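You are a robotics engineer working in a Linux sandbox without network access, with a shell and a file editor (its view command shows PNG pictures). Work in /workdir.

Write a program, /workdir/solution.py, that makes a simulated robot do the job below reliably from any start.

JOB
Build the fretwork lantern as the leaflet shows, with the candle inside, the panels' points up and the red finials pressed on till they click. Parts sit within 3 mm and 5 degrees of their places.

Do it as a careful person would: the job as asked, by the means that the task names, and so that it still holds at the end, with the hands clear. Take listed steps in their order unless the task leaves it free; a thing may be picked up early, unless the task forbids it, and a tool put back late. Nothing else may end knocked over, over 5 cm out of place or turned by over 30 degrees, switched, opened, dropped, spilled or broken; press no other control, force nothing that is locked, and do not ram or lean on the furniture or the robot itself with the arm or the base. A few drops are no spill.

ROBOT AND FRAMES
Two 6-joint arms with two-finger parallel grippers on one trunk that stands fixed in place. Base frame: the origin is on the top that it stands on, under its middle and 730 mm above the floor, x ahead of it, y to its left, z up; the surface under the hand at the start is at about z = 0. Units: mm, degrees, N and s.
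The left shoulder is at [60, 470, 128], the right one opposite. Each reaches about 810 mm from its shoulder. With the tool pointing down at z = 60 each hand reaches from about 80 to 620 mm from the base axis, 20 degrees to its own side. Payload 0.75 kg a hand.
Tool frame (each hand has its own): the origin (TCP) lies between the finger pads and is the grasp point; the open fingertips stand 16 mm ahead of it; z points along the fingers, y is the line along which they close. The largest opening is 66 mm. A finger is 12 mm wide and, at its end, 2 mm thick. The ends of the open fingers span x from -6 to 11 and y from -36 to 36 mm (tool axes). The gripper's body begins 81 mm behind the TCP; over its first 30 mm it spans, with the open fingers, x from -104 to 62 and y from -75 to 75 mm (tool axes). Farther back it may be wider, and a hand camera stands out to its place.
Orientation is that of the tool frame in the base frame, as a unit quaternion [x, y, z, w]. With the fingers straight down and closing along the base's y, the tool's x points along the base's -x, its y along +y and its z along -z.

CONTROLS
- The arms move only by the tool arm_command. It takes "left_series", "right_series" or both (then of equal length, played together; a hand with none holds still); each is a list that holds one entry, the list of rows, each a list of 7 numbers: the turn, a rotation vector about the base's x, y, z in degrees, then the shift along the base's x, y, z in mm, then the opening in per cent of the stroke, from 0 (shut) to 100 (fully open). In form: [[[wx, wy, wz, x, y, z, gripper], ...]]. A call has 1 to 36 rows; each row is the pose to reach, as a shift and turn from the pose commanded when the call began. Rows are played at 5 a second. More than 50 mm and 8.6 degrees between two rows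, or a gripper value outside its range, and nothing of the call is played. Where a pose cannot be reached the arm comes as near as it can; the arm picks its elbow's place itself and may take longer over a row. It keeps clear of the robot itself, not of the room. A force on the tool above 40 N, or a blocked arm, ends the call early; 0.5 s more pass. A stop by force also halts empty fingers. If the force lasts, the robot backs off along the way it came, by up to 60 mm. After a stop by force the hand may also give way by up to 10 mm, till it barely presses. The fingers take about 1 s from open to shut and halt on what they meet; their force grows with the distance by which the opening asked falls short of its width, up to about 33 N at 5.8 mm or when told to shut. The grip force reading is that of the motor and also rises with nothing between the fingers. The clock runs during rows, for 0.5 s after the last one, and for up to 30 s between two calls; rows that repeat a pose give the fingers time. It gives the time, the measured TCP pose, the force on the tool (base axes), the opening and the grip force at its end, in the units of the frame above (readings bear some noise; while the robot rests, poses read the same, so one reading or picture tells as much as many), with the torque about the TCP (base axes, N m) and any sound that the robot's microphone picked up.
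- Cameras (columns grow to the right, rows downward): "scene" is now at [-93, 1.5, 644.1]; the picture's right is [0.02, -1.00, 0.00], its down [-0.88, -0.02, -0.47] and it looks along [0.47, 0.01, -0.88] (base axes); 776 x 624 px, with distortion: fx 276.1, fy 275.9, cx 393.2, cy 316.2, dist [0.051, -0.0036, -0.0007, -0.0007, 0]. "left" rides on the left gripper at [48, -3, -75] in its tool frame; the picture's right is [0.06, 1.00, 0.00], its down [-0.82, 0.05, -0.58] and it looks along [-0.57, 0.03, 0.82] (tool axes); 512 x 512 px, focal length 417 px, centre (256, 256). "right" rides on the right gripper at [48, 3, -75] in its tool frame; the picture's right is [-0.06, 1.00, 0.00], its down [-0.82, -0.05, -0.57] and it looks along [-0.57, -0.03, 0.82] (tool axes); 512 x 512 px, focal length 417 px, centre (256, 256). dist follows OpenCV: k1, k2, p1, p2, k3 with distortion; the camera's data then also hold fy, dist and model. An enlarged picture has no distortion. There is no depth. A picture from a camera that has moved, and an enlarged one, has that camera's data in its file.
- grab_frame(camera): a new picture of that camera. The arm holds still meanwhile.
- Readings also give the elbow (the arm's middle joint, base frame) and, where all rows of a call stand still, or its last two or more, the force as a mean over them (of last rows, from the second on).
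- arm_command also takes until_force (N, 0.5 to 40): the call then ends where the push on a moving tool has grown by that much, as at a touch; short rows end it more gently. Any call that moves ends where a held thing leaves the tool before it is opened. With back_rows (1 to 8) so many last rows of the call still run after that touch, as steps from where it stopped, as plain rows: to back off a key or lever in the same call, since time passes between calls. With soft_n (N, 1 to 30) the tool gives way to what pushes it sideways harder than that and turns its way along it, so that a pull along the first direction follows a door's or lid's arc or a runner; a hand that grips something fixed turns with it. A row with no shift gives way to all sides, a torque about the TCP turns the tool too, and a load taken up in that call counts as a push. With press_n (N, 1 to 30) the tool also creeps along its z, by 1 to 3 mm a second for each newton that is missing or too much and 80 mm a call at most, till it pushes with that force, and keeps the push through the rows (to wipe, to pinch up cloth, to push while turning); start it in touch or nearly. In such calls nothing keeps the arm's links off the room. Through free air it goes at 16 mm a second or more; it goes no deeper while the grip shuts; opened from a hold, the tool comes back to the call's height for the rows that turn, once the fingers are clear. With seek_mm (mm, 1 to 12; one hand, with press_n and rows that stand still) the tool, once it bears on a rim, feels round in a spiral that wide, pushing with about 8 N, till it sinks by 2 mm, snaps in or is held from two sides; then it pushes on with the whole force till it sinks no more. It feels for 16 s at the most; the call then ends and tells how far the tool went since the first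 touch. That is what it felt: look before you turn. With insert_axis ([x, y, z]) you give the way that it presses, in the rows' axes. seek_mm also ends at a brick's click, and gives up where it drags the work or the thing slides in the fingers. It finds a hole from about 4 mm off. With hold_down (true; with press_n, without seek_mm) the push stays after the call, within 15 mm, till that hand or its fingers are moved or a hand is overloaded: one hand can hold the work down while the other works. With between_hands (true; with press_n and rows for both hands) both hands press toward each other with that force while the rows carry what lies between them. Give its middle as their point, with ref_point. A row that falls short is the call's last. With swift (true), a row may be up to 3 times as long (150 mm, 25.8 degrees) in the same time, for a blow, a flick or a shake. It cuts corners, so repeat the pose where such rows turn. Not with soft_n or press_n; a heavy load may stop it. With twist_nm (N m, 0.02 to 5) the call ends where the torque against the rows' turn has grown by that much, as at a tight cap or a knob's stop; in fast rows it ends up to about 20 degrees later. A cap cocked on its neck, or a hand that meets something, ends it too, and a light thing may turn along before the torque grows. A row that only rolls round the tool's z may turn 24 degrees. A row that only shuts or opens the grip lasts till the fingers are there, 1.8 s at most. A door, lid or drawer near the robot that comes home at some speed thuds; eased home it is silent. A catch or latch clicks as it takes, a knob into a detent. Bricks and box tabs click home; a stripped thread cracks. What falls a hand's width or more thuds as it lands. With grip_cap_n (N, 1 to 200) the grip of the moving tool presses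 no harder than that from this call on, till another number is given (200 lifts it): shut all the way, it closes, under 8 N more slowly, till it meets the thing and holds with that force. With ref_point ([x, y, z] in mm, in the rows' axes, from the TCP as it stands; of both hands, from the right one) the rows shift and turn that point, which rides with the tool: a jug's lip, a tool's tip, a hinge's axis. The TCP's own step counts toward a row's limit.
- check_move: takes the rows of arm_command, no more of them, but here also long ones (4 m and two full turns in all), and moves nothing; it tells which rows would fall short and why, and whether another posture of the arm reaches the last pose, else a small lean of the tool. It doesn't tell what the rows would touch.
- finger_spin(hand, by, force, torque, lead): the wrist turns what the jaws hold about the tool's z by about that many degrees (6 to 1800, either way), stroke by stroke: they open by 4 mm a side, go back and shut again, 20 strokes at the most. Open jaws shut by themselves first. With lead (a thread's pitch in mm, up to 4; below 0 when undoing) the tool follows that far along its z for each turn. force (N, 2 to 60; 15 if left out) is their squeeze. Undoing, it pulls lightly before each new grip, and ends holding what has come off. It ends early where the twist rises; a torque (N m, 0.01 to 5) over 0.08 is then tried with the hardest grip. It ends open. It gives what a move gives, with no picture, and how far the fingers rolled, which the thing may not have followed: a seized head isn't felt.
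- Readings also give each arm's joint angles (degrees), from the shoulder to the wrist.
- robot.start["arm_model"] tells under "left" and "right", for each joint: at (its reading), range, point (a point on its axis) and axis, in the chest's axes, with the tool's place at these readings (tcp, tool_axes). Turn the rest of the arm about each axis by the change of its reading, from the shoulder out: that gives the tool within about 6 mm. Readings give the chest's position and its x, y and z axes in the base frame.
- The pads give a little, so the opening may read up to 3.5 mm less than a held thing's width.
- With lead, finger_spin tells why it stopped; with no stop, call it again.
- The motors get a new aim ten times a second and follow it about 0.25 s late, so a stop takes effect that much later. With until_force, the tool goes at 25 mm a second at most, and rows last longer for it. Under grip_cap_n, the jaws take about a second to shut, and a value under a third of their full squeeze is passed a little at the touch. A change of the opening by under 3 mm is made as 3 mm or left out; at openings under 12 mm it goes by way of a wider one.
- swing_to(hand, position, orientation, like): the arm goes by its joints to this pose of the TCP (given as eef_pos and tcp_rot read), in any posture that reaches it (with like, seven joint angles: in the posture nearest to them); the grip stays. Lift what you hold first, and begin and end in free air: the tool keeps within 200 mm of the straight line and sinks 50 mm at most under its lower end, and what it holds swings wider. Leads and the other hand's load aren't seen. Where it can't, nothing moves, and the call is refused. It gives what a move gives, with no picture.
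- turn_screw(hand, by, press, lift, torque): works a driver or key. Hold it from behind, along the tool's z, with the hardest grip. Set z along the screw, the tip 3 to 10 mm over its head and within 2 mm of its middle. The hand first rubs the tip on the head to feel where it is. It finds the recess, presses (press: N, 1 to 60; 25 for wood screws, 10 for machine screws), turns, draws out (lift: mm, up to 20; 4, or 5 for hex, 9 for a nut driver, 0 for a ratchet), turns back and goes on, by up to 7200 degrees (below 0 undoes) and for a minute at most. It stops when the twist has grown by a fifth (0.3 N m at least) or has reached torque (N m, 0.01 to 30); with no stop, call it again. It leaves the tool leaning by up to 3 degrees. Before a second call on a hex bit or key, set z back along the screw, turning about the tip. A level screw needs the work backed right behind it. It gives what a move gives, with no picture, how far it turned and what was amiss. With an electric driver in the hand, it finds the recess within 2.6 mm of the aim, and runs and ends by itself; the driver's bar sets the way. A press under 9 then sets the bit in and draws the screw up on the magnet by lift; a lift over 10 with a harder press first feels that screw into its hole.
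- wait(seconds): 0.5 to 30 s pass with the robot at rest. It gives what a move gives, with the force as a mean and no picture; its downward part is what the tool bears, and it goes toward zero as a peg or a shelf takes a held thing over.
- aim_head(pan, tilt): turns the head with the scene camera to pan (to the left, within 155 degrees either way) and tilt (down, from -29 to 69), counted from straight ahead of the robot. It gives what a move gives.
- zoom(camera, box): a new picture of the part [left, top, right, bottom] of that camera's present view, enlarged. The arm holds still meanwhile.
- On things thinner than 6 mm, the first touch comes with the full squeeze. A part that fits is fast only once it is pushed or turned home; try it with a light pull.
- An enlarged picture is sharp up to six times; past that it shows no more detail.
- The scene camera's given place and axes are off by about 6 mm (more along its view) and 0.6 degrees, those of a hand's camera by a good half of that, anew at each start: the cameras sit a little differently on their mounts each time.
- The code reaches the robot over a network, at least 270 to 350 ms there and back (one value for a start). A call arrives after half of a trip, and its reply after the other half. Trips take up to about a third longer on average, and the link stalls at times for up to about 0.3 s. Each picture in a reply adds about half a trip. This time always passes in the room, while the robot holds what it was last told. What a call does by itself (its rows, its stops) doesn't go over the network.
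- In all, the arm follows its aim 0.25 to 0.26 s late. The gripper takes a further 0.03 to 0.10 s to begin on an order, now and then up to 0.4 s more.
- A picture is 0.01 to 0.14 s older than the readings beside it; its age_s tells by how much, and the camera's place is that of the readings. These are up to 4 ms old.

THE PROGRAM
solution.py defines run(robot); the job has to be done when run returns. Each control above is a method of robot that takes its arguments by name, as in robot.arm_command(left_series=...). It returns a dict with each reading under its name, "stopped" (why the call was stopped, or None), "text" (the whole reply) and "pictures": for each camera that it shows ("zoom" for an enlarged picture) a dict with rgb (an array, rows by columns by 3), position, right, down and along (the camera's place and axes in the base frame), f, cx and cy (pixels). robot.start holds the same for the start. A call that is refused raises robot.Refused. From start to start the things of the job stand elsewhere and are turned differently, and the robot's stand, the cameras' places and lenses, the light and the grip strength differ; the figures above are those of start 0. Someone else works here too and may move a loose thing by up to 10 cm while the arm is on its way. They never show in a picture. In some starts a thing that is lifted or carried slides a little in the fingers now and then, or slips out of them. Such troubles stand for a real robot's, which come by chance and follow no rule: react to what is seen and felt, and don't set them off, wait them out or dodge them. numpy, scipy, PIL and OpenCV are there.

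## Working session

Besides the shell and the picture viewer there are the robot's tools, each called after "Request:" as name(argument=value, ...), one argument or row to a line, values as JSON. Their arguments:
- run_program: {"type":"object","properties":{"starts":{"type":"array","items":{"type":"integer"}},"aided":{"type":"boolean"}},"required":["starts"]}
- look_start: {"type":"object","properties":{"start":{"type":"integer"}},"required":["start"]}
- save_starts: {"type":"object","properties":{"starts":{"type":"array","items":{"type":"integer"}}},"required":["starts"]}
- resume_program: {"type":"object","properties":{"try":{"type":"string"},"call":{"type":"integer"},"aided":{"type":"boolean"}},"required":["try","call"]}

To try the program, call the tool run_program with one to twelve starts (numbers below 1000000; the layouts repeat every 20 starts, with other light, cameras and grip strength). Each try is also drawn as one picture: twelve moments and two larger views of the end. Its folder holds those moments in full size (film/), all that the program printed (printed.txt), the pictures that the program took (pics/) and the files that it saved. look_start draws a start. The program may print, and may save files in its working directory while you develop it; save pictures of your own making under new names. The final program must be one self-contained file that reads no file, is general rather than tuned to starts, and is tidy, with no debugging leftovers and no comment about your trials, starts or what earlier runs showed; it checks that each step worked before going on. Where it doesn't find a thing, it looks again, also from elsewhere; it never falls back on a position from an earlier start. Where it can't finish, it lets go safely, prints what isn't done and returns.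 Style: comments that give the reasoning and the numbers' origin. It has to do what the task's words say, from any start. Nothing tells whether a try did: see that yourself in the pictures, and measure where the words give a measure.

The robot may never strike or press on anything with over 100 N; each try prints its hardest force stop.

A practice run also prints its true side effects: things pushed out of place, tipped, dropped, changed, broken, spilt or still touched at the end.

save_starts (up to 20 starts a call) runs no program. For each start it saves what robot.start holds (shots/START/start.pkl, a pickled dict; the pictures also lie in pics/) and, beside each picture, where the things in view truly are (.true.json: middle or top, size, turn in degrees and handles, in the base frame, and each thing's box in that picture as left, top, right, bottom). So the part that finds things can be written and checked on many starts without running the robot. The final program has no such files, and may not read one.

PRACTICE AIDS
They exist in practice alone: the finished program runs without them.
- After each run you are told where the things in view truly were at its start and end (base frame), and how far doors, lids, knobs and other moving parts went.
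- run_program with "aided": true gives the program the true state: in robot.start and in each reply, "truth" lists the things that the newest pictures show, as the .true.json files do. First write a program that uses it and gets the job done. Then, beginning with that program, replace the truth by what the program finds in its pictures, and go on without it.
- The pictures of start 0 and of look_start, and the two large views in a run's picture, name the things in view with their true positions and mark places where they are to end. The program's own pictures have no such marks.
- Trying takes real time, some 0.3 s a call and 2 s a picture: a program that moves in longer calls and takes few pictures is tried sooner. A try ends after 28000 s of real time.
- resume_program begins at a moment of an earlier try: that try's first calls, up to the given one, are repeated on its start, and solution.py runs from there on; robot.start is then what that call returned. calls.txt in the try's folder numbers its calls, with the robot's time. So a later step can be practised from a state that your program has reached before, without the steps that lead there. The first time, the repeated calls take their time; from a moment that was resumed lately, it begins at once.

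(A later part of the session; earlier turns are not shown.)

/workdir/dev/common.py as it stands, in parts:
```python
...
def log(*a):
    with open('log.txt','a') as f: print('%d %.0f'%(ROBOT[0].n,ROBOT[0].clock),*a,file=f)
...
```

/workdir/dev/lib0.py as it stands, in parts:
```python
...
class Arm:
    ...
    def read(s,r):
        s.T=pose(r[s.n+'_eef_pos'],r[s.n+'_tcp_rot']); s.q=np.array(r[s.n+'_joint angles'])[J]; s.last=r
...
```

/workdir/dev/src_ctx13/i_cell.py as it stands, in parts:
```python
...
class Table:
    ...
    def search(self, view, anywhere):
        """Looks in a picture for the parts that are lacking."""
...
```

```bash
cd /workdir && cat src/c_parts.py | sed -n 1,215p
```

```text
# ----------------------------------------------------------------------------
# The kit's parts, measured in close-up pictures. Each part's origin is the middle of the
# face that it stands on; a post's is the middle of its shoulder, above the tenon.
# ----------------------------------------------------------------------------
PITCH = 46.0            # from the lantern's axis to a post's, along each side
FOOT_TOP = 22.0
RECESS_RADIUS, RECESS_DEPTH = 23.45, 4.8
TENON, POST_BODY, PIN = 16.0, 105.0, 21.0
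PANEL_HALF, PANEL_HEIGHT = 40.5, 104.0
ROOF_THICK, ROOF_HOLE = 10.0, 26.9
FINIAL_HEIGHT = 24.0
CORNERS = square(PITCH)


def make_foot():
    s = Shape()
    s.outline(square(63.55), FOOT_TOP - 0.45, step=6, weight=0.5)
    s.outline(square(63.7), 0.45, step=8, weight=0.3)
    for corner in CORNERS:
        s.outline(square(6.05, corner)[::-1], FOOT_TOP, step=2, kind=Shape.RIM)
    s.circle(RECESS_RADIUS, FOOT_TOP, step=4, weight=0.7)
    s.add_solid(box((-63.5, 63.5), (-63.5, 63.5), (0.5, FOOT_TOP - 0.5)))
    return s


def make_post():
    """The grooves, 5 mm wide and deep, are in the faces towards -x and -y."""
    s = Shape()
    h, w, floor = 9.88, 2.5, -5.0       # the rounded corners show 0.1 mm inside the 20 mm square
    section = [(h, h), (-h, h), (-h, w), (floor, w), (floor, -w), (-h, -w), (-h, -h),
               (-w, -h), (-w, floor), (w, floor), (w, -h), (h, -h)]
    for z in (0.2, POST_BODY - 0.2):
        s.outline(section, z, step=1.5)
    for x, y in section:
        if max(abs(x), abs(y)) == h:
            s.line((x, y, 0), (x, y, POST_BODY), step=5)
    s.outline(square(6), -TENON, step=2)
    for x, y in square(6):
        s.line((x, y, -TENON), (x, y, 0))
    s.lathe([(3.5, POST_BODY - 1), (3.5, POST_BODY + PIN - 2), (2.0, POST_BODY + PIN)], creases=[2], step=1.5)
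    for x, y in (((floor, h), (floor, h)), ((-h, h), (w, h)), ((w, h), (-h, h)), ((-h, -w), (-h, -w))):
        s.add_solid(box(x, y, (0.2, POST_BODY - 0.2)))
    s.add_solid(box((-6, 6), (-6, 6), (-TENON, 0.2)))
    return s


def make_panel():
    s = Shape()
    rim = [(PANEL_HALF * i, 2 * j) for i, j in square(1)]
    for z in (0, PANEL_HEIGHT):
        for a, b in zip(rim, rim[1:] + rim[:1]):        # seen from above, only the short edges tell where it ends
            s.line((*a, z), (*b, z), step=3 if a[1] == b[1] else 0.5)
    for x, y in rim:
        s.line((x, y, 0), (x, y, PANEL_HEIGHT), step=4)
    s.add_solid(box((-PANEL_HALF, PANEL_HALF), (-2, 2), (0, PANEL_HEIGHT)))
    return s


def make_roof():
    s = Shape()
    s.outline(square(61.9), ROOF_THICK - 0.45, step=6, weight=0.5)
    s.outline(square(61.9), 0.45, step=8, weight=0.3)
    for corner in CORNERS:
        s.circle(4.0, ROOF_THICK, corner, step=1.5, kind=Shape.RIM)
    s.circle(ROOF_HOLE, ROOF_THICK, step=4)
    s.add_solid(box((-61.85, 61.85), (-61.85, 61.85), (0.5, ROOF_THICK - 0.5)))
    return s


def make_cup():
    s = Shape()
    s.lathe([(22.0, 0), (22.85, 1), (22.85, 14)], creases=[0, 2])
    s.circle(20.8, 14, step=2)
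    return s


def make_candle():
    s = Shape()
    s.lathe([(17.4, 0), (18.85, 2), (18.85, 34.2), (16.5, 38)], creases=[0, 3])
    return s


def make_finial():
    """Its glossy underside mirrors what it stands on."""
    s = Shape()
    s.lathe([(8.7, 0), (8.7, 3), (10.5, 4.7), (11, 6.8), (11, 16.3), (9.6, 20.8), (5.3, FINIAL_HEIGHT)],
            creases=[0], step=1.0, faint=(4.7, 6.8))
    return s


def make_cowl():
    s = Shape()
    s.lathe([(24.7, 0), (25.8, 2), (25.8, 7)], creases=[0], step=3)
    s.lathe([(30.95, 7), (30.95, 9), (24.3, 15.7), (16.9, 19.3), (7.5, 22)], creases=[1], step=3)
    s.lathe([(7.5, 20), (7.5, 36), (4, 39)], creases=[1, 2], step=1.5)
    return s


class Rest:
    """A way for a part to stand or lie: its pose, the yaws worth trying, how far off its height and its tilt may be,
    and the piece of rack round it, if any."""

    def __init__(self, R, z, yaws, height=0.8, tilt=1.0, rack=None):
        self.pose, self.yaws, self.rack = frame([0, 0, z], R), list(yaws), rack
        turn = 0.5 * (self.yaws[1] - self.yaws[0]) if len(self.yaws) > 1 else 0.1
        self.sigma = [4.0, 4.0, height, tilt, tilt, turn]


class Kind:
    """What is known of one sort of part.

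    tone is its colour against the table's: the logarithms of red to green, of blue to green, and of red.
    core are points spread through its body. rests begin with the one that the kit is laid out in.
    turns are the turns about its axis that leave it the same.
    holds are the ways to take it, and it is width wide between the fingers; waist is the height at which
    it can be pinched from any side.
    seats are its places in the foot's frame. Its tips come to them first, entry before it is home,
    and the fingers let go of it proud above them.
    """

    def __init__(self, name, shape, tone, core, rests, turns, holds, width, seats, entry,
                 tips=((0, 0, 0),), proud=0.0, waist=None):
        self.name, self.shape, self.tone, self.core = name, shape, np.float32(tone), np.array(core)
        self.rests, self.turns, self.holds, self.width, self.waist = rests, list(turns), holds, width, waist
        self.seats, self.entry, self.tips, self.proud = seats, entry, np.array(tips, float), proud
        self.count, self.round = len(seats), len(self.turns) > 4
        self.opening = width + 14.0         # the fingers pass 7 mm from it on either side
        self.cloud = np.vstack([solid.surface(7.0) for solid, _ in shape.solids])
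        self.radius = lengths(self.cloud[:, :2]).max()
        self.standing = next((rest for rest in rests if np.allclose(rest.pose, frame())), None)
        # A part that has fallen may also lean on something.
        if self.round:
            self.leanings = [Rest(T[:3, :3], T[2, 3] + 2, range(0, 360, 45), 4.0, 12.0)
                             for T in map(self.tipped, range(30, 180, 30))]
        else:
            self.leanings = [Rest(rest.pose[:3, :3], rest.pose[2, 3] + 8, rest.yaws, 8.0, 8.0)
                             for rest in rests if not rest.rack]

    def tipped(self, tilt):
        """The part's pose on the table, tipped over by so many degrees."""
        return frame(-(self.cloud @ rot_y(tilt)[2]).min() * UP, rot_y(tilt))

    def rights_itself(self, tilt):
        """Whether the part falls back on its base when it is let go of at this tilt, with 3 mm to spare."""
        points, middle = self.cloud @ rot_y(tilt).T, rot_y(tilt) @ self.core.mean(axis=0)
        return tilt == 0 or points[points[:, 2].argmin(), 0] > middle[0] + 3


FLAT, ON_SIDE, ON_HEAD = np.eye(3), rot_y(90), rot_y(180)
QUARTERS, TWELFTHS, ALL_ROUND = range(0, 360, 90), range(0, 360, 30), range(0, 360, 15)
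LEANS = (0, 10, -10, 20, -20, 30, -30, 38, -38, 45, -45, 51, 56)    # beyond these the hand meets the table
EAVES = FOOT_TOP + POST_BODY
PLATE = np.vstack([ring(34, 0, n=8), [(*c, 0) for c in square(55) + [(56, 0), (0, 56), (-56, 0), (0, -56)]]])


def four(*place):
    return [frame(R=rot_z(a)) @ frame(place) for a in QUARTERS]


def reaching(point, bearings=(0,), leans=LEANS, price=0.0):
    """Holds in which the fingertips reach to a point of the part, with the hand's camera at these bearings.
    They reach as far down as they can, since a part may slide in the fingers."""
    return [(point, bearing, lean, price + (lean / 22) ** 2) for lean in leans for bearing in bearings]


# The foot and the roof are wider than the fingers open, so they are pinched between their edge and their hole.
FOOT = Kind("foot", make_foot(), (0.46, -0.28, 0.3), PLATE + 20 * UP,
            rests=[Rest(FLAT, 0, range(0, 90, 10), height=2.5)], turns=QUARTERS,
            holds=reaching((0, (64 + RECESS_RADIUS) / 2, FOOT_TOP - 4.0), (0, 180), LEANS[:7] + (15, -15)),
            width=64 - RECESS_RADIUS, seats=[frame()], entry=0.0)
CUP = Kind("cup", make_cup(), (0.42, -0.76, 0.1), np.vstack([ring(17, 7, n=8), ring(7, 4, n=4)]),
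           rests=[Rest(FLAT, 0, [0]), Rest(ON_SIDE, 23, TWELFTHS), Rest(ON_HEAD, 14, [0])], turns=ALL_ROUND,
           holds=reaching((0, 0, 6.0)), width=46.0, waist=7.0,
           seats=[frame([0, 0, FOOT_TOP - RECESS_DEPTH])], entry=RECESS_DEPTH, proud=1.5)
CANDLE = Kind("candle", make_candle(), (0.58, -0.6, 0.6), np.vstack([ring(13, z, n=6) for z in (6, 32)]),
              rests=[Rest(FLAT, 0, [0]), Rest(ON_SIDE, 19, TWELFTHS), Rest(ON_HEAD, 39, [0], 2.0, 4.0)],
              turns=ALL_ROUND, holds=reaching((0, 0, 17.0)), width=38.0, waist=19.0,
              seats=[frame([0, 0, FOOT_TOP - RECESS_DEPTH + 3])], entry=11.0)
POST = Kind("post", make_post(), (0.23, -0.17, 0.38),
            [(x, y, z) for z in (5, 35, 70, 100) for x, y in square(6.5)] + [(0, 0, 115)],
            rests=[Rest(FLAT, 20, TWELFTHS, rack=box((-27, 27), (-27, 27), (-20, -0.5)))]
            + [Rest(ON_SIDE @ rot_z(a), 10, range(0, 360, 15)) for a in QUARTERS]
            + [Rest(FLAT, TENON, TWELFTHS)],
            turns=[0], holds=reaching((0, 0, 76.0), QUARTERS), width=20.0, waist=70.0,
            seats=four(PITCH, PITCH, FOOT_TOP), entry=TENON, tips=[(0, 0, -TENON)])
# A panel stands in its rack with the point of its fretwork up. Its holds are those that fit between two posts.
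PANEL = Kind("panel", make_panel(), (0.4, -0.29, -0.4), [(x, 0, z) for x in (-35, 0, 35) for z in (25, 50, 75, 99)],
             rests=[Rest(FLAT, 4, range(0, 180, 12), 1.5, 2.0, rack=box((-51, 51), (-28, 28), (-4, 16))),
                    Rest(rot_x(90), 2, range(0, 360, 12))], turns=(0, 180),
             holds=reaching((-15, 0, 72.0), leans=(0, -10, -20)) + reaching((-15, 0, 60.0), leans=[-10], price=0.1)
             + reaching((-15, 0, 82.0), leans=(-20, -30, -38), price=0.5)
             + reaching((-4, 0, 72.0), leans=[10], price=0.5),
             width=4.0, seats=four(0, PITCH, FOOT_TOP), entry=POST_BODY, tips=[(-PANEL_HALF, 0, 0), (PANEL_HALF, 0, 0)])
ROOF = Kind("roof", make_roof(), (0.46, -0.28, 0.3), PLATE + 8 * UP,
            rests=[Rest(FLAT, 12, range(0, 90, 10), 3.0, 2.0, rack=box((-50, 50), (-50, 50), (-12, -7))),
                   Rest(FLAT, 0, range(0, 90, 10), 4.0, 4.0)], turns=QUARTERS,
            holds=[hold for z, price in ((-3.0, 0), (1.5, 2))
                   for hold in reaching((0, (62 + ROOF_HOLE) / 2, z), (0, 180), LEANS[:7], price)],
            width=62 - ROOF_HOLE, seats=[frame([0, 0, EAVES])], entry=PIN, tips=[(*c, 0) for c in CORNERS])
FINIAL = Kind("finial", make_finial(), (1.2, 0.17, 0.35), np.vstack([ring(6, z, n=4) for z in (6, 17)]),
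              rests=[Rest(FLAT, 0, [0]), Rest(ON_SIDE, 11, TWELFTHS), Rest(ON_HEAD, 24, [0])], turns=ALL_ROUND,
              holds=reaching((0, 0, 2.5)), width=22.0, waist=11.0,
              seats=four(PITCH, PITCH, EAVES + ROOF_THICK), entry=PIN - ROOF_THICK, proud=1.8)
COWL = Kind("cowl", make_cowl(), (0.35, -0.62, 0.1), np.vstack([ring(24, 10, n=8), ring(13, 17, n=4), [(0, 0, 30)]]),
            rests=[Rest(FLAT, 0, [0]), Rest(rot_y(131), 29.5, TWELFTHS, 1.5, 3.0)],      # upset, on knob and rim
            turns=ALL_ROUND, holds=reaching((0, 0, 22.0)), width=15.0, waist=32.0,
            seats=[frame([0, 0, EAVES + ROOF_THICK - 7])], entry=7.0)
KIT = (FOOT, CUP, CANDLE, POST, PANEL, ROOF, FINIAL, COWL)      # in the leaflet's order
```

```bash
cd /workdir && grep -n -B12 -A14 "3.7 " runs/058_start1012/log.txt | grep -v "^--" | tail -60 | cut -c1-220
```

```text
63-115 277       guides [-0.71  0.11]
64-115 277    try 1 miss [-0.81 -0.92 -4.52] -4.5 turn [0.07 0.41 0.37] F [-0.1, -1.7, -0.5] reg [-0.09 -0.48 -0.4 ]
65-116 281    lower 0 3.0 [-0.32 -0.28  0.32  0.25 -0.   -0.05] [-0.1, -0.4, 1.7]
66-120 285    left at 0.97 205 [-0.49  0.29 -0.01  0.05 -0.08  0.  ] 2
67-120 285 checkpoint install2
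68-120 285 post direct left 0.0 lean 0 [176.6, 282.1, 19.9, -0.1, -0.5, 90.5] [239.7, 113.9, 22.0, 0.0, 0.0, 77.5]
69-123 298    seen 0.86 [ 0.04 -0.35  0.79 -0.11  0.17 -0.37]
70-123 298    grooves [ 0.    0.87 -0.17 -0.19] 
71-125 304       settle [ 2.57 -0.49  1.11] [-0.13 -0.13  0.38] [-0.46  0.13 -0.34 -0.05  0.03 -0.05]
72-126 305       settle [-2.04  1.25  0.26] [-0.04  0.03 -0.07] [ 0.24 -0.48  0.33  0.05  0.13  0.15]
73:127 307       settle [-0.59 -1.6   1.17] [-0.22 -0.08 -0.44] [ 0.3  -0.06 -0.2   0.05  0.03 -0.15]
74-128 309       settle [ 0.08  0.78 -1.12] [ 0.13 -0.08  0.38] [ 0.    0.02  0.22 -0.15 -0.17  0.45]
75-132 315    hold [ 0.5  -0.85  0.67  0.22 -0.07 -0.32] 19.2
76-135 322    aim 0 miss [ 2.13 -0.07  9.41] turn [ 0.05 -0.08  0.41] reg [0.12 0.15 0.11]
77-136 326       settle [-0.6   0.79  1.46] [ 0.07 -0.1  -0.32] [ 0.13 -0.23  0.04 -0.13  0.21 -0.16]
78-137 328       settle [-0.26 -0.44  0.45] [-0.13  0.12  0.04] [-0.06 -0.03 -0.05  0.17  0.01 -0.06]
79-140 330    try 1 miss [ 0.42 -0.65 -0.9 ] -0.9 turn [ 0.2  -0.07  0.06] F [-1.8, 0.3, 5.2] reg [ 0.17 -0.1   0.12]
80-143 334    aim 1 miss [ 1.29 -0.86  4.39] turn [ 0.41 -0.1  -0.02] reg [-0.14 -0.11  0.04]
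81:144 337       settle [ 0.27  0.98 -1.12] [0.32 0.33 0.07] [-0.22  0.34 -0.25  0.16  0.34 -0.19]
82-145 339       settle [-0.84 -0.42 -1.31] [ 0.22  0.17 -0.06] [ 0.09  0.33 -0.2   0.06  0.14  0.01]
83-149 343    try 2 miss [ 0.17 -0.16 -5.78] -5.8 turn [0.2  0.09 0.22] F [-0.8, -0.7, 0.6] reg [0.07 0.08 0.13]
84:150 347    lower 0 3.0 [-0.28  0.41  0.35  0.01 -0.04  0.22] [-0.4, 2.0, 4.1]
85-154 352    left at 0.93 308 [ 0.14 -0.13  0.25 -0.22 -0.14  0.24] 2
86-154 352    grooves [ 0.64  0.86 -0.14 -0.41] 
87-154 352 checkpoint install3
88-154 352 post direct left 0.4 lean 0 [176.3, 336.0, 19.9, 0.1, -0.3, 0.3] [220.2, 23.9, 22.0, 0.0, 0.0, 167.3]
89-156 359    seen 0.87 [ 0.31 -0.56  0.34  0.12  0.02 -0.21]
90-156 359    grooves [ 0.    0.53 -0.16 -0.2 ] 
91-158 364       settle [ 0.14 -1.2   1.  ] [ 0.05 -0.1  -0.18] [ 0.34  0.13 -0.28 -0.11  0.13  0.19]
92-159 366       settle [ 0.06 -1.03  1.2 ] [-0.02 -0.15 -0.16] [ 0.32 -0.01 -0.24 -0.11  0.13  0.19]
93-160 368       settle [ 0.4  -0.82  0.8 ] [-0.14 -0.01 -0.14] [-0.03  0.04 -0.18  0.09  0.03 -0.21]
94-161 370       settle [-0.22  0.23  0.47] [ 0.11  0.08 -0.03] [ 0.02  0.   -0.1  -0.01  0.23 -0.01]
95-164 374    hold [-0.32 -0.83  0.02  0.23 -0.02 -0.1 ] 19.2
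96-168 385    aim 0 miss [-1.54  1.88  3.85] turn [ 0.78  0.08 -0.27] reg [-0.54 -0.06  0.13]
97-169 388       settle [ 0.92  0.72 -1.12] [0.3  0.17 0.27] [-0.17  0.34 -0.33  0.06  0.33  0.09]
98-170 390       settle [ 1.05 -0.99 -0.9 ] [-0.04  0.15 -0.01] [-0.18  0.31 -0.33  0.16  0.03 -0.21]
146-254 541       settle [ 0.27 -0.03  0.96] [-0.26 -0.21 -0.12] [-0.1  -0.24  0.05  0.12 -0.08 -0.29]
147-255 542       settle [ 0.11  0.7  -0.38] [ 0.17  0.09 -0.37] [-0.01  0.13 -0.06 -0.18  0.12 -0.29]
148-258 547    hold [-0.68 -0.21 -0.89 -0.15 -0.32  0.08] 2.9
149-259 555    lookout -1.09 [ 181.36 -288.76  137.48] 15
150-263 562       reg 0.86/484 [ 0.06  0.13 -0.26] 0.95/869 [ 0.01  0.66 -0.19] 0.95/707 [ 0.03 -0.05 -0.13]
151-263 562       guides [-0.37  0.76 -0.16  0.39]
152-263 562    aim 0 miss [ 3.23  0.68 27.21] turn [0.87 0.37 0.1 ] reg [-0.22 -0.28 -0.3 ]
153-263 562       settle [3.23 0.68 0.21] [0.96 0.29 0.33] [-0.37  1.38 -2.1  -0.16  1.71 -0.26]
154-264 566       settle [0.44 0.76 0.06] [-0.04  0.02  0.24] [-0.12 -0.15  0.22  0.06 -0.09  0.14]
155-265 569       settle [ 0.79  0.85 -0.32] [-0.08 -0.02  0.26] [-0.15 -0.2   0.36  0.03 -0.23  0.14]
156-266 571       settle [-1.02  2.06  1.81] [ 0.27  0.07 -0.26] [ 0.06 -0.2  -0.03 -0.07  0.47 -0.26]
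157-271 576       reg 0.75/393 [ 0.14  0.16 -0.57] 0.83/808 [-0.17  0.79 -0.26] 0.76/661 [-0.48 -0.01  0.81]
158:271 576       guides [-0.42  0.86  3.7   0.94]
159-271 576    try 1 miss [ 0.04 -2.38 -5.84] -5.8 turn [ 0.02  0.1  -0.48] F [0.3, 1.0, -1.5] reg [ 0.01 -0.36 -0.58]
160-272 581    lower 85 0.0 [-0.36 -3.44 87.95 -0.67 -0.04 -0.19] [0.1, -0.3, 0.3]
161-273 585    lower 57 0.0 [ 0.12 -2.06 57.65 -0.2  -0.04 -0.09] [0.1, -3.1, 0.3]
162-274 588    lower 29 0.0 [ 0.67 -2.59 31.01 -0.48 -0.13 -0.17] [0.4, -0.7, 0.3]
163-275 592    lower 0 3.0 [ 1.83 -3.28  8.84 -1.05 -0.52 -0.28] [-0.2, 0.8, 12.5]
164-278 592       reg 0.54/188 [ 0.32 -0.02 -0.38] 0.67/727 [ 0.2  -0.1   0.01] 0.35/374 [ 0.27 -0.26  0.06]
165-278 592    looked [ 0.48 -4.39  8.44] 1.6
166-278 592 TROUBLE the panel has caught on something
167-281 599    drawn out 0.65 [0.56 4.47 4.6  5.12 1.52 1.39]
168-284 607 TROUBLE the panel is jammed in the lantern
169-286 619 END cpu 67.792152352
```

```bash
cd /workdir && cat > /tmp/gd.py <<'E'
import re,glob,sys,numpy as np
rows=[]
def vec(s): return np.array([float(x) for x in s.split()])
for f in sorted(glob.glob('runs/0[45]*_start*/log.txt')):
    if int(f[5:8])<44: continue
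    L=open(f).read().split('\n')
    kind=None; g=None; gaim=None
    for i,l in enumerate(L):
        m=re.match(r'\d+ \d+ (\w+) (direct|RELAY)',l)
        if m: kind=m.group(1)
        if kind!='panel': continue
        m=re.search(r'guides \[(.*?)\]',l)
        if m: g=vec(m.group(1))
        if re.search(r'\d+\s+aim \d',l): gaim=g
        m=re.search(r'try (\d+) miss \[(.*?)\] (\S+) turn \[(.*?)\]',l)
        if m and g is not None and len(g)==4 and gaim is not None and len(gaim)==4:
            miss=vec(m.group(2)); acc=float(m.group(3))<-2 and np.hypot(*miss[:2])<2.5
            # outcome
            out=''
            if acc:
                for l2 in L[i+1:i+30]:
                    if 'TROUBLE' in l2: out='TROUBLE '+l2.split('TROUBLE')[1];break
                    if 'left at' in l2: out='ok';break
            d=(g-gaim).reshape(2,2)
            rows.append((f[5:-8],i,acc,np.hypot(*(g[:2]-g[2:])),np.hypot(*(d[0]-d[1])),np.abs(np.hypot(*d.T)).max(),np.hypot(*miss[:2]),miss[2],out))
acc=[r for r in rows if r[2]]
print(len(rows),len(acc))
A=np.array([r[3:8] for r in acc if r[8]=='ok'])
print('ok n',len(A)); print(np.percentile(A,[50,90,97,99,100],axis=0).round(2))
print('not ok'); 
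for r in acc:
    if r[8]!='ok': print(r[0],r[1],np.round(r[3:8],2),r[8])
print('top ok')
for r in sorted([r for r in acc if r[8]=='ok'],key=lambda r:-r[4])[:12]: print(r[0],r[1],np.round(r[3:8],2))
print('top ok by miss')
for r in sorted([r for r in acc if r[8]=='ok'],key=lambda r:-r[6])[:12]: print(r[0],r[1],np.round(r[3:8],2))
E
python3 /tmp/gd.py
```

```text
445 296
ok n 290
[[ 0.4   0.23  0.24  0.98 -4.72]
 [ 1.28  1.25  1.3   1.72 -3.47]
 [ 2.03  2.06  2.34  2.15 -3.05]
 [ 2.68  2.6   2.59  2.29 -2.62]
 [ 3.78  3.46  2.91  2.41 -2.42]]
not ok
045_start90 415 [ 3.48  3.31  3.33  2.24 -6.44] TROUBLE  the panel has caught on something
045_start90 641 [ 3.65  3.    3.48  2.11 -4.84] TROUBLE  the lantern isn't where it was
045_start90 762 [  0.06   0.22   0.24   1.02 -11.28] TROUBLE  the lantern isn't where it was
048_start90 79 [ 0.22  0.19  0.15  1.09 -6.17] TROUBLE  INJECTED
050_start106 209 [ 0.24  0.23  0.14  1.27 -2.87] TROUBLE  INJECTED
058_start1012 158 [ 4.12  3.94  3.9   2.38 -5.84] TROUBLE  the panel has caught on something
top ok
056_start144 169 [ 3.78  3.46  2.39  2.41 -4.7 ]
051_start112 180 [ 2.98  2.99  2.91  2.37 -9.12]
058_start1003 169 [ 2.64  2.65  2.64  2.15 -9.56]
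058_start1005 183 [ 2.97  2.59  2.58  2.3  -4.7 ]
057_start171 213 [ 0.28  2.4   2.44  1.08 -6.7 ]
051_start107 265 [ 1.57  2.38  2.32  1.82 -4.6 ]
045_start97 229 [ 2.53  2.31  2.44  2.15 -2.72]
048_start90 91 [ 2.26  2.22  2.18  2.19 -3.83]
057_start157 250 [ 1.98  2.17  2.16  1.94 -7.76]
058_start1006 195 [ 2.18  2.01  2.42  1.74 -8.14]
057_start156 304 [ 1.55  1.97  2.08  2.04 -7.75]
058_start1013 172 [ 1.58  1.82  1.83  1.74 -2.93]
top ok by miss
056_start144 169 [ 3.78  3.46  2.39  2.41 -4.7 ]
051_start112 180 [ 2.98  2.99  2.91  2.37 -9.12]
058_start1005 183 [ 2.97  2.59  2.58  2.3  -4.7 ]
051_start102 250 [ 0.37  0.09  0.05  2.29 -7.84]
055_start123 213 [ 1.52  1.7   1.46  2.25 -4.78]
056_start151 164 [ 0.15  1.01  1.02  2.2  -5.73]
048_start90 91 [ 2.26  2.22  2.18  2.19 -3.83]
045_start74 207 [ 0.6   0.66  0.65  2.16 -5.7 ]
058_start1003 169 [ 2.64  2.65  2.64  2.15 -9.56]
045_start97 229 [ 2.53  2.31  2.44  2.15 -2.72]
057_start156 304 [ 1.55  1.97  2.08  2.04 -7.75]
051_start104 232 [ 0.8   0.47  0.38  2.   -5.69]
```

```bash
cd /workdir && cat >> /tmp/gd.py <<'E'
s=np.array([r[6]+r[3]/2 for r in acc if r[8]=='ok'])
print([(t,int((s>t).sum())) for t in (2.2,2.5,2.8,3.0,3.3,3.6,4)],len(s))
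print([(r[0],round(r[6]+r[3]/2,2)) for r in acc if r[8]!='ok'])
E
python3 /tmp/gd.py | tail -2; sed -n 1,290p src/e_arm.py
```

```text
[(2.2, 33), (2.5, 17), (2.8, 10), (3.0, 7), (3.3, 6), (3.6, 3), (4, 1)] 290
[('045_start90', np.float64(3.98)), ('045_start90', np.float64(3.94)), ('045_start90', np.float64(1.05)), ('048_start90', np.float64(1.2)), ('050_start106', np.float64(1.39)), ('058_start1012', np.float64(4.44))]


# ----------------------------------------------------------------------------
# An arm. Its joints read up to five degrees off and stick within a dead band, so every move
# is worked out in joint angles, corrected for both, and only then turned into rows.
# ----------------------------------------------------------------------------
class Trouble(Exception):
    """A step that didn't work out, in words."""


class Deadlock(Trouble):
    """A trouble that further tries would only make worse."""


def wedge(*levels):
    """A body through the cross-sections (z, x from, x to, y from, y to)."""
    return Solid([(x, y, z) for z, x0, x1, y0, y1 in levels for x in (x0, x1) for y in (y0, y1)])


# The hand in its tool frame, measured in pictures from the other hand's camera. A finger's y counts from its face.
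FINGER = [wedge((16.3, -2, 9.3, -0.3, 2.6), (-37, -23, 19.5, 2.5, 27)),
          wedge((-37, -23, 19.5, 2.5, 27), (-52, -29, 29, 3.5, 29), (-80, -20, 20, 4.5, 29))]
HAND_BODY = [box((-20, 20), (-76, 76), (-99, -74)),         # the rail
             box((-39, 20), (-28, 28), (-116, -84)),        # its motor
             wedge((-72, 52, 53, -9, 9), (-85, 20, 62, -9, 9), (-95, 20, 50, -9, 9)),       # the camera
             box((-120, -36), (-24, 24), (-144, -92)),      # a bracket on the other side
             box((-39, 30), (-36, 36), (-228, -116))]       # the wrist
PAD = np.array([3.5, 0.0, 12.0])        # where the fingers press on what they hold
TIP = np.array([3.5, 0.0, 16.3])        # the middle of the shut fingers' end


def fingers(tool, opening):
    return [(piece, tool @ np.diag([1.0, side, 1, 1]) @ frame([0, opening / 2, 0]))
            for side in (1, -1) for piece in FINGER]


class Arm:
    # Link lengths and the upper arm's crank (mm, degrees), fitted to the readings.
    UPPER, CRANK, FORE, HAND = 305.85, 11.21, 300.0, 199.7
    # Joint ranges with a margin. The waist is refused beyond -55 and 76 degrees ("would meet the
    # robot's body"), and the wrist is kept bent, away from the posture where two of its axes line up.
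    LOW = np.array([-50.0, -95.0, 24.0, -150.0, 12.0, -170.0])
    HIGH = np.array([75.0, 68.0, 165.0, 150.0, 123.0, 170.0])
    STIFFNESS = np.array([1.0, 3.3, 2.3, 0.3, 0.65, 0.2])       # N m a degree, from the readings under load
    STROKE = 66.0

    def __init__(self, robot, name):
        self.robot, self.name = robot, name
        self.side = 1 if name == "right" else -1
        self.shoulder = np.array([60.0, -470.0 * self.side, 128.1])
        self.errors = np.zeros(15)      # of the joints' zeros, the camera's mount and the base's place
        self._read(robot.start)
        self.lens = View(robot.start["pictures"][name])
        self.mount = inv(self.forward(self.q)) @ self.lens.pose
        self.aim = self.q.copy()        # the joint angles last commanded
        self.aim_known = False
        self.asked = self.STROKE        # the opening last commanded
        self.snapped = False            # whether a snap has been heard
        self.load, self.hold = None, None       # the thing in the fingers, and its pose in the tool frame
        # A joint comes to rest at its aim, plus its droop, less its dead band in the way that it went.
        # Both are learnt on the move, from these typical values on.
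        self.droop = np.array([0.0, 0.7, 0.6, 0.0, 0.0, 0.0])
        self.band = np.array([0.33, 0.62, 0.5, 0.16, 0.13, 0.33])
        self.doubt = np.array([np.diag([b, 0.25 * b]) ** 2 for b in self.band])

    # -- kinematics --
    def links(self, q):
        """The elbow, the wrist and the tool's pose for true joint angles."""
        R = rot_z(self.side * q[0])
        elbow = self.shoulder + R @ rot_y(q[1] + self.CRANK)[:, 2] * self.UPPER
        R = R @ rot_y(q[1] + q[2])
        wrist = elbow + R[:, 2] * self.FORE
        R = R @ rot_z(self.side * q[3]) @ rot_y(q[4]) @ rot_z(self.side * q[5])
        return elbow, wrist, frame(wrist + R[:, 2] * self.HAND, R)

    def forward(self, q):
        return self.links(q)[2]

    def backward(self, T):
        """The true joint angles for a tool pose, or for many; not numbers where the arm is too short."""
        x, y, z = np.moveaxis(T[..., :3, 3] - self.HAND * T[..., :3, 2] - self.shoulder, -1, 0)
        bearing, slope, far = np.arctan2(y, x), np.arctan2(np.hypot(x, y), z), np.sqrt(x * x + y * y + z * z)
        with np.errstate(invalid="ignore"):
            upper = slope - np.arccos((self.UPPER ** 2 + far ** 2 - self.FORE ** 2) / (2 * self.UPPER * far))
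            fore = slope + np.arccos((self.FORE ** 2 + far ** 2 - self.UPPER ** 2) / (2 * self.FORE * far))
        x, y, z = np.moveaxis(T[..., :3, :3], (-2, -1), (0, 1))         # the tool's axes, turned into the forearm's
        x, y = np.cos(bearing) * x + np.sin(bearing) * y, np.cos(bearing) * y - np.sin(bearing) * x
        x, z = np.cos(fore) * x - np.sin(fore) * z, np.sin(fore) * x + np.cos(fore) * z
        q = [self.side * bearing, upper, fore - upper, self.side * np.arctan2(y[2], x[2]),
             np.arccos(np.clip(z[2], -1, 1)), self.side * np.arctan2(z[1], -z[0])]
        return np.degrees(np.stack(q, axis=-1)) + (0, -self.CRANK, self.CRANK, 0, 0, 0)

    def tool_at(self, q):
        """The tool's true pose at these readings."""
        return shifted(self.forward(q + self.errors[:6]), self.errors[12:])

    def camera_at(self, q, errors=None):
        errors = self.errors if errors is None else errors
        return shifted(self.forward(q + errors[:6]), errors[12:]) @ nudged(self.mount, errors[6:12])

    def readings(self, T):
        """The readings at which the tool truly is at T."""
        return self.backward(shifted(T, -self.errors[12:])) - self.errors[:6]

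    def allows(self, q, margin):
        return ((q > self.LOW + margin) & (q < self.HIGH - margin)).all(axis=-1)

    def joints_for(self, T, margin=0.0):
        q = self.readings(T)
        return q if self.allows(q, margin) else None

    @property
    def tool(self):
        return self.tool_at(self.q)

    @property
    def carried(self):
        """The pose of the thing in the fingers."""
        return self.tool @ self.hold

    @property
    def pressure(self):
        """How hard the tool bears down on something, in N."""
        return self.reply[self.name + "_wrist_force"][2]

    @property
    def by_mast(self):
        """Whether the tool is where the robot keeps it from rising, for the sake of its own body, as check_move tells.
        The way back along the fingers stays open."""
        return norm(self.tool[:2, 3]) < 110 and self.tool[2, 3] < 80

    def solids(self, q=None):
        """The hand and the forearm, as they are or at other readings."""
        q = self.q if q is None else q
        (elbow, wrist, _), tool = self.links(q + self.errors[:6]), self.tool_at(q)
        forearm = Solid([end + corner for end in (elbow, wrist) for corner in itertools.product((-40, 40), repeat=3)])
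        return [(forearm, frame())] + [(piece, tool) for piece in HAND_BODY] + fingers(tool, self.opening)

    def load_solids(self):
        return self.load.kind.shape.placed(self.carried) if self.load else []

    def view_at(self, q):
        """What the camera has in its picture at these readings."""
        self.lens.pose = self.camera_at(q)
        return self.lens

    def viewpoints(self, points, near, far):
        """Random postures from which the camera has one of the points in its picture, above the fingers."""
        poses = []
        for point in RANDOM.choice(points, 1200):
            R = pointing(RANDOM.uniform(-180, 180), RANDOM.uniform(-25, 45), RANDOM.uniform(-25, 25))
            sight = unit([RANDOM.uniform(-0.15, 0.15), -0.3, 1.0]) * RANDOM.uniform(near, far)
            poses.append(frame(point - R @ apply(self.mount, sight), R))
        q = self.readings(np.array(poses))
        return q[self.allows(q, 3.0)]

    # -- readings --
    def _read(self, reply):
        """The joints' readings are rounded to 0.1 degrees, which is a millimetre at the tool,
        so the three large joints are taken from the tool's position."""
        self.reply = reply
        q = np.delete(np.array(reply[self.name + "_joint angles"], float), 2)
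        here = self.forward(q)[:3, 3]
        J = np.array([self.forward(q + 0.1 * step)[:3, 3] - here for step in np.eye(6)[:3]]).T / 0.1
        q[:3] += np.linalg.solve(J.T @ J + np.eye(3), J.T @ (reply[self.name + "_eef_pos"] - here))
        self.q = q
        self.opening = reply[self.name + "_opening"]

    def look(self, point=None):
        """A picture from the hand's camera; given a point far off, an enlarged one of the 140 mm round it."""
        if point is None:
            view = View(self.robot.grab_frame(camera=self.name)["pictures"][self.name])
        else:
            whole = self.view_at(self.q)
            times = whole.size[0] / whole.f * norm(point - whole.eye) / 280
            view = enlarged(self.robot, self.name, whole, point, max(times, 1.2))
        view.q = self.q = self.backward(view.pose @ inv(self.mount))
        view.pose = self.camera_at(view.q)
        view.tool = self.tool_at(view.q)
        view.screens = fingers(view.tool, self.opening)
        return view

    # -- moves --
    def play(self, aims):
        """Commands these joint angles, one row each."""
        for first in range(0, len(aims), 36):
            part, start = np.array(aims[first:first + 36]), self.forward(self.aim)
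            share = min(100 * self.asked / self.STROKE, 100.0)
            rows = [np.r_[np.roll(difference(self.forward(a), start), 3), share].tolist() for a in part]
            try:
                self._read(self.robot.arm_command(**{self.name + "_series": [rows]}))
            except self.robot.Refused as refusal:
                self.lose_aim()
                raise Trouble(f"the {self.name} arm refused a move: {refusal}") from None
            self.aim = part[-1].copy()
            self.snapped |= "heard:" in self.reply["text"] and "snap" in self.reply["text"]
            if self.reply["stopped"] or "out of reach" in self.reply["text"]:
                self.lose_aim()
                raise Trouble(f"the {self.name} arm was stopped: {self.reply['stopped'] or 'out of reach'}")

    def lose_aim(self):
        """After a stop, the command lies somewhere near the arm."""
        self.aim, self.aim_known = self.q - self.droop, False

    def fix_aim(self):
        """Rows count from a command that can't be read; swing_to, in free air, sets it to a known pose."""
        if not self.aim_known:
            aim = np.clip(self.q - self.droop, self.LOW, self.HIGH)
            T = self.forward(aim)
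            try:
                self._read(self.robot.swing_to(hand=self.name, position=T[:3, 3].tolist(),
                                               orientation=Rotation.from_matrix(T[:3, :3]).as_quat().tolist(),
                                               like=np.insert(aim, 2, 0).tolist()))
                self.aim, self.aim_known = aim, not self.reply["stopped"]
            except self.robot.Refused:
                pass

    def follow(self, path, free=True):
        """Takes the joints through the readings in path, each aim a dead band ahead of its joint.
        After some rows of rest the aims drop back to the middle of the bands, where the joints don't creep.
        A free move touches nothing, so its end tells of droop and bands."""
        before, path = self.q, np.array(path)
        busy = np.abs(path - before).max(axis=0) > 0.1 * self.band
        way, aims = np.zeros(6), []
        for q, step in zip(path, np.diff(np.vstack([before, path]), axis=0)):
            way = np.where(busy & (np.abs(step) > 1e-4), np.sign(step), way)
            aims.append(q - self.droop + way * self.band)
        self.play(aims + aims[-1:] * 3 + [path[-1] - self.droop])
        if free:
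            travel = min(np.abs(path[-1] - before).max() / 20, 1.0)
            for j in np.flatnonzero(way):       # a Kalman step for each joint that was sent somewhere
                P = self.doubt[j] + np.diag([0.03 + 0.6 * travel, 0.01 + 0.06 * travel]) ** 2 * self.band[j] ** 2
                H = np.array([1.0, -way[j]])
                gain = P @ H / (H @ P @ H + 0.03 ** 2 + (0.12 * self.band[j]) ** 2)
                change = gain * (self.q[j] - path[-1, j])
                self.droop[j] += change[0]
                self.band[j] = np.clip(self.band[j] + change[1], 0.06, 1.2)
                self.doubt[j] = P - np.outer(gain, H @ P)

    def between(self, a, b, pace):
        """Joint angles from a to b, easing in and out, with at most pace mm a row."""
        poses = [self.forward(a + (b - a) * t) for t in np.linspace(0, 1, 9)]
        steps = np.array([difference(B, A) for A, B in zip(poses, poses[1:])])
        need = 8 * max(np.linalg.norm(steps[:, :3], axis=1).max() / pace,
                       np.linalg.norm(steps[:, 3:], axis=1).max() / 6.5)
        speed = np.r_[0.4, np.ones(max(int(np.ceil(need - 1)), 0)), 0.45, 0.15]
        return a + (b - a) * (np.cumsum(speed) / speed.sum())[:, None]

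    def slide(self, T, pace, free=True):
        """Moves the tool along the straight line to T, at pace mm a row."""
        start = self.tool
        d = difference(T, start)
        n = int(max(1, np.ceil(norm(d[:3]) / pace), np.ceil(norm(d[3:]) / 5)))
        path = self.readings(np.array([nudged(start, d * k / n) for k in range(1, n + 1)]))
        if not self.allows(path, -1.5).all():
            raise Trouble(f"the {self.name} arm can't reach that far")
        self.follow(path, free)

    def settle(self, T, point, within, tries):
        """Brings the tool to T in small steps, till the given point of it (tool frame) is that near."""
        for _ in range(tries):
            log('      settle', apply(self.tool, point) - apply(T, point), difference(self.tool, T)[3:], self.q - self.readings(T))  # dev
            if norm(apply(self.tool, point) - apply(T, point)) < within and norm(difference(self.tool, T)[3:]) < 0.6:
                return
            self.slide(T, pace=5.0)

    def bear(self, q, point, force):
        """Presses straight down with a point of the tool that touches something at the readings q.
        Each joint is aimed beyond by what it gives under that force; a plain aim below would make the tool skid."""
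        heights = [apply(self.forward(q + 0.01 * step), point)[2] for step in np.vstack([np.zeros(6), np.eye(6)])]
        levers = np.degrees((np.array(heights[1:]) - heights[0]) / 0.01) / 1000       # m
        self.follow(np.linspace(self.aim + self.droop, q - force * levers / self.STIFFNESS, 5)[1:], free=False)

    def draw_back(self, far):
        """Draws the tool back along its fingers, or as nearly so as the joints allow."""
        T = self.tool
        for way in (-T[:3, 2], unit(UP - T[:3, 2]), UP):
            if self.joints_for(shifted(T, far * way)) is not None:
                return self.slide(shifted(T, far * way), pace=8, free=False)

    def relax(self):
        """Takes the command back to where the arm is, so that it no longer presses."""
        self.play([self.q - self.droop] * 2)

    def grip(self, opening):
        self.asked = opening
        self.relax()
```

```bash
cd /workdir && cat > /tmp/gd2.py <<'E'
import re,glob,sys,numpy as np,collections
def vec(s): return np.array([float(x) for x in s.split()])
R=collections.defaultdict(list)
for f in sorted(glob.glob('runs/0[45]*_start*/log.txt')):
    if int(f[5:8])<51: continue
    L=open(f).read().split('\n')
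    kind=None; g=None
    for i,l in enumerate(L):
        m=re.match(r'\d+ \d+ (\w+) (direct|RELAY)',l)
        if m: kind=m.group(1); g=None
        m=re.search(r'guides \[(.*?)\]',l)
        if m: g=vec(m.group(1)).reshape(-1,2)
        m=re.search(r'try (\d+) miss \[(.*?)\] (\S+) turn \[(.*?)\]',l)
        if m:
            miss=vec(m.group(2))
            if float(m.group(3))<-2:
                sp=0 if g is None else np.hypot(*(g-g.mean(0)).T).max()
                R[kind].append((np.hypot(*miss[:2]),sp,np.hypot(*miss[:2])+sp,int(m.group(1))))
for k,v in R.items():
    v=np.array(v); print(k,len(v),np.percentile(v,[50,90,99,100],axis=0).round(2).T.tolist(),(v[:,0]>2.5).sum(),(v[:,2]>2.8).sum())
E
python3 /tmp/gd2.py
```

```text
cup 61 [[0.72, 1.1, 1.71, 1.74], [0.0, 0.0, 0.0, 0.0], [0.72, 1.1, 1.71, 1.74], [1.0, 1.0, 2.0, 2.0]] 0 0
candle 61 [[0.83, 1.25, 1.46, 1.53], [0.0, 0.0, 0.0, 0.0], [0.83, 1.25, 1.46, 1.53], [1.0, 1.0, 2.4, 3.0]] 0 0
post 254 [[0.26, 0.39, 3.01, 4.65], [0.0, 0.0, 0.0, 0.0], [0.26, 0.39, 3.01, 4.65], [2.0, 3.0, 6.0, 6.0]] 4 4
panel 249 [[0.96, 1.77, 2.66, 3.75], [0.21, 0.76, 1.84, 2.06], [1.13, 2.47, 4.41, 5.37], [1.0, 2.0, 3.0, 4.0]] 8 16
roof 60 [[0.82, 1.53, 2.55, 2.96], [0.41, 0.8, 1.57, 1.83], [1.25, 2.15, 3.37, 3.43], [1.0, 1.1, 3.0, 3.0]] 1 3
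finial 244 [[0.87, 1.48, 2.34, 2.94], [0.0, 0.0, 0.0, 0.0], [0.87, 1.48, 2.34, 2.94], [1.0, 2.0, 4.0, 4.0]] 2 1
cowl 63 [[0.82, 1.7, 2.71, 2.9], [0.0, 0.0, 0.0, 0.0], [0.82, 1.7, 2.71, 2.9], [1.0, 1.0, 4.14, 6.0]] 3 1
```

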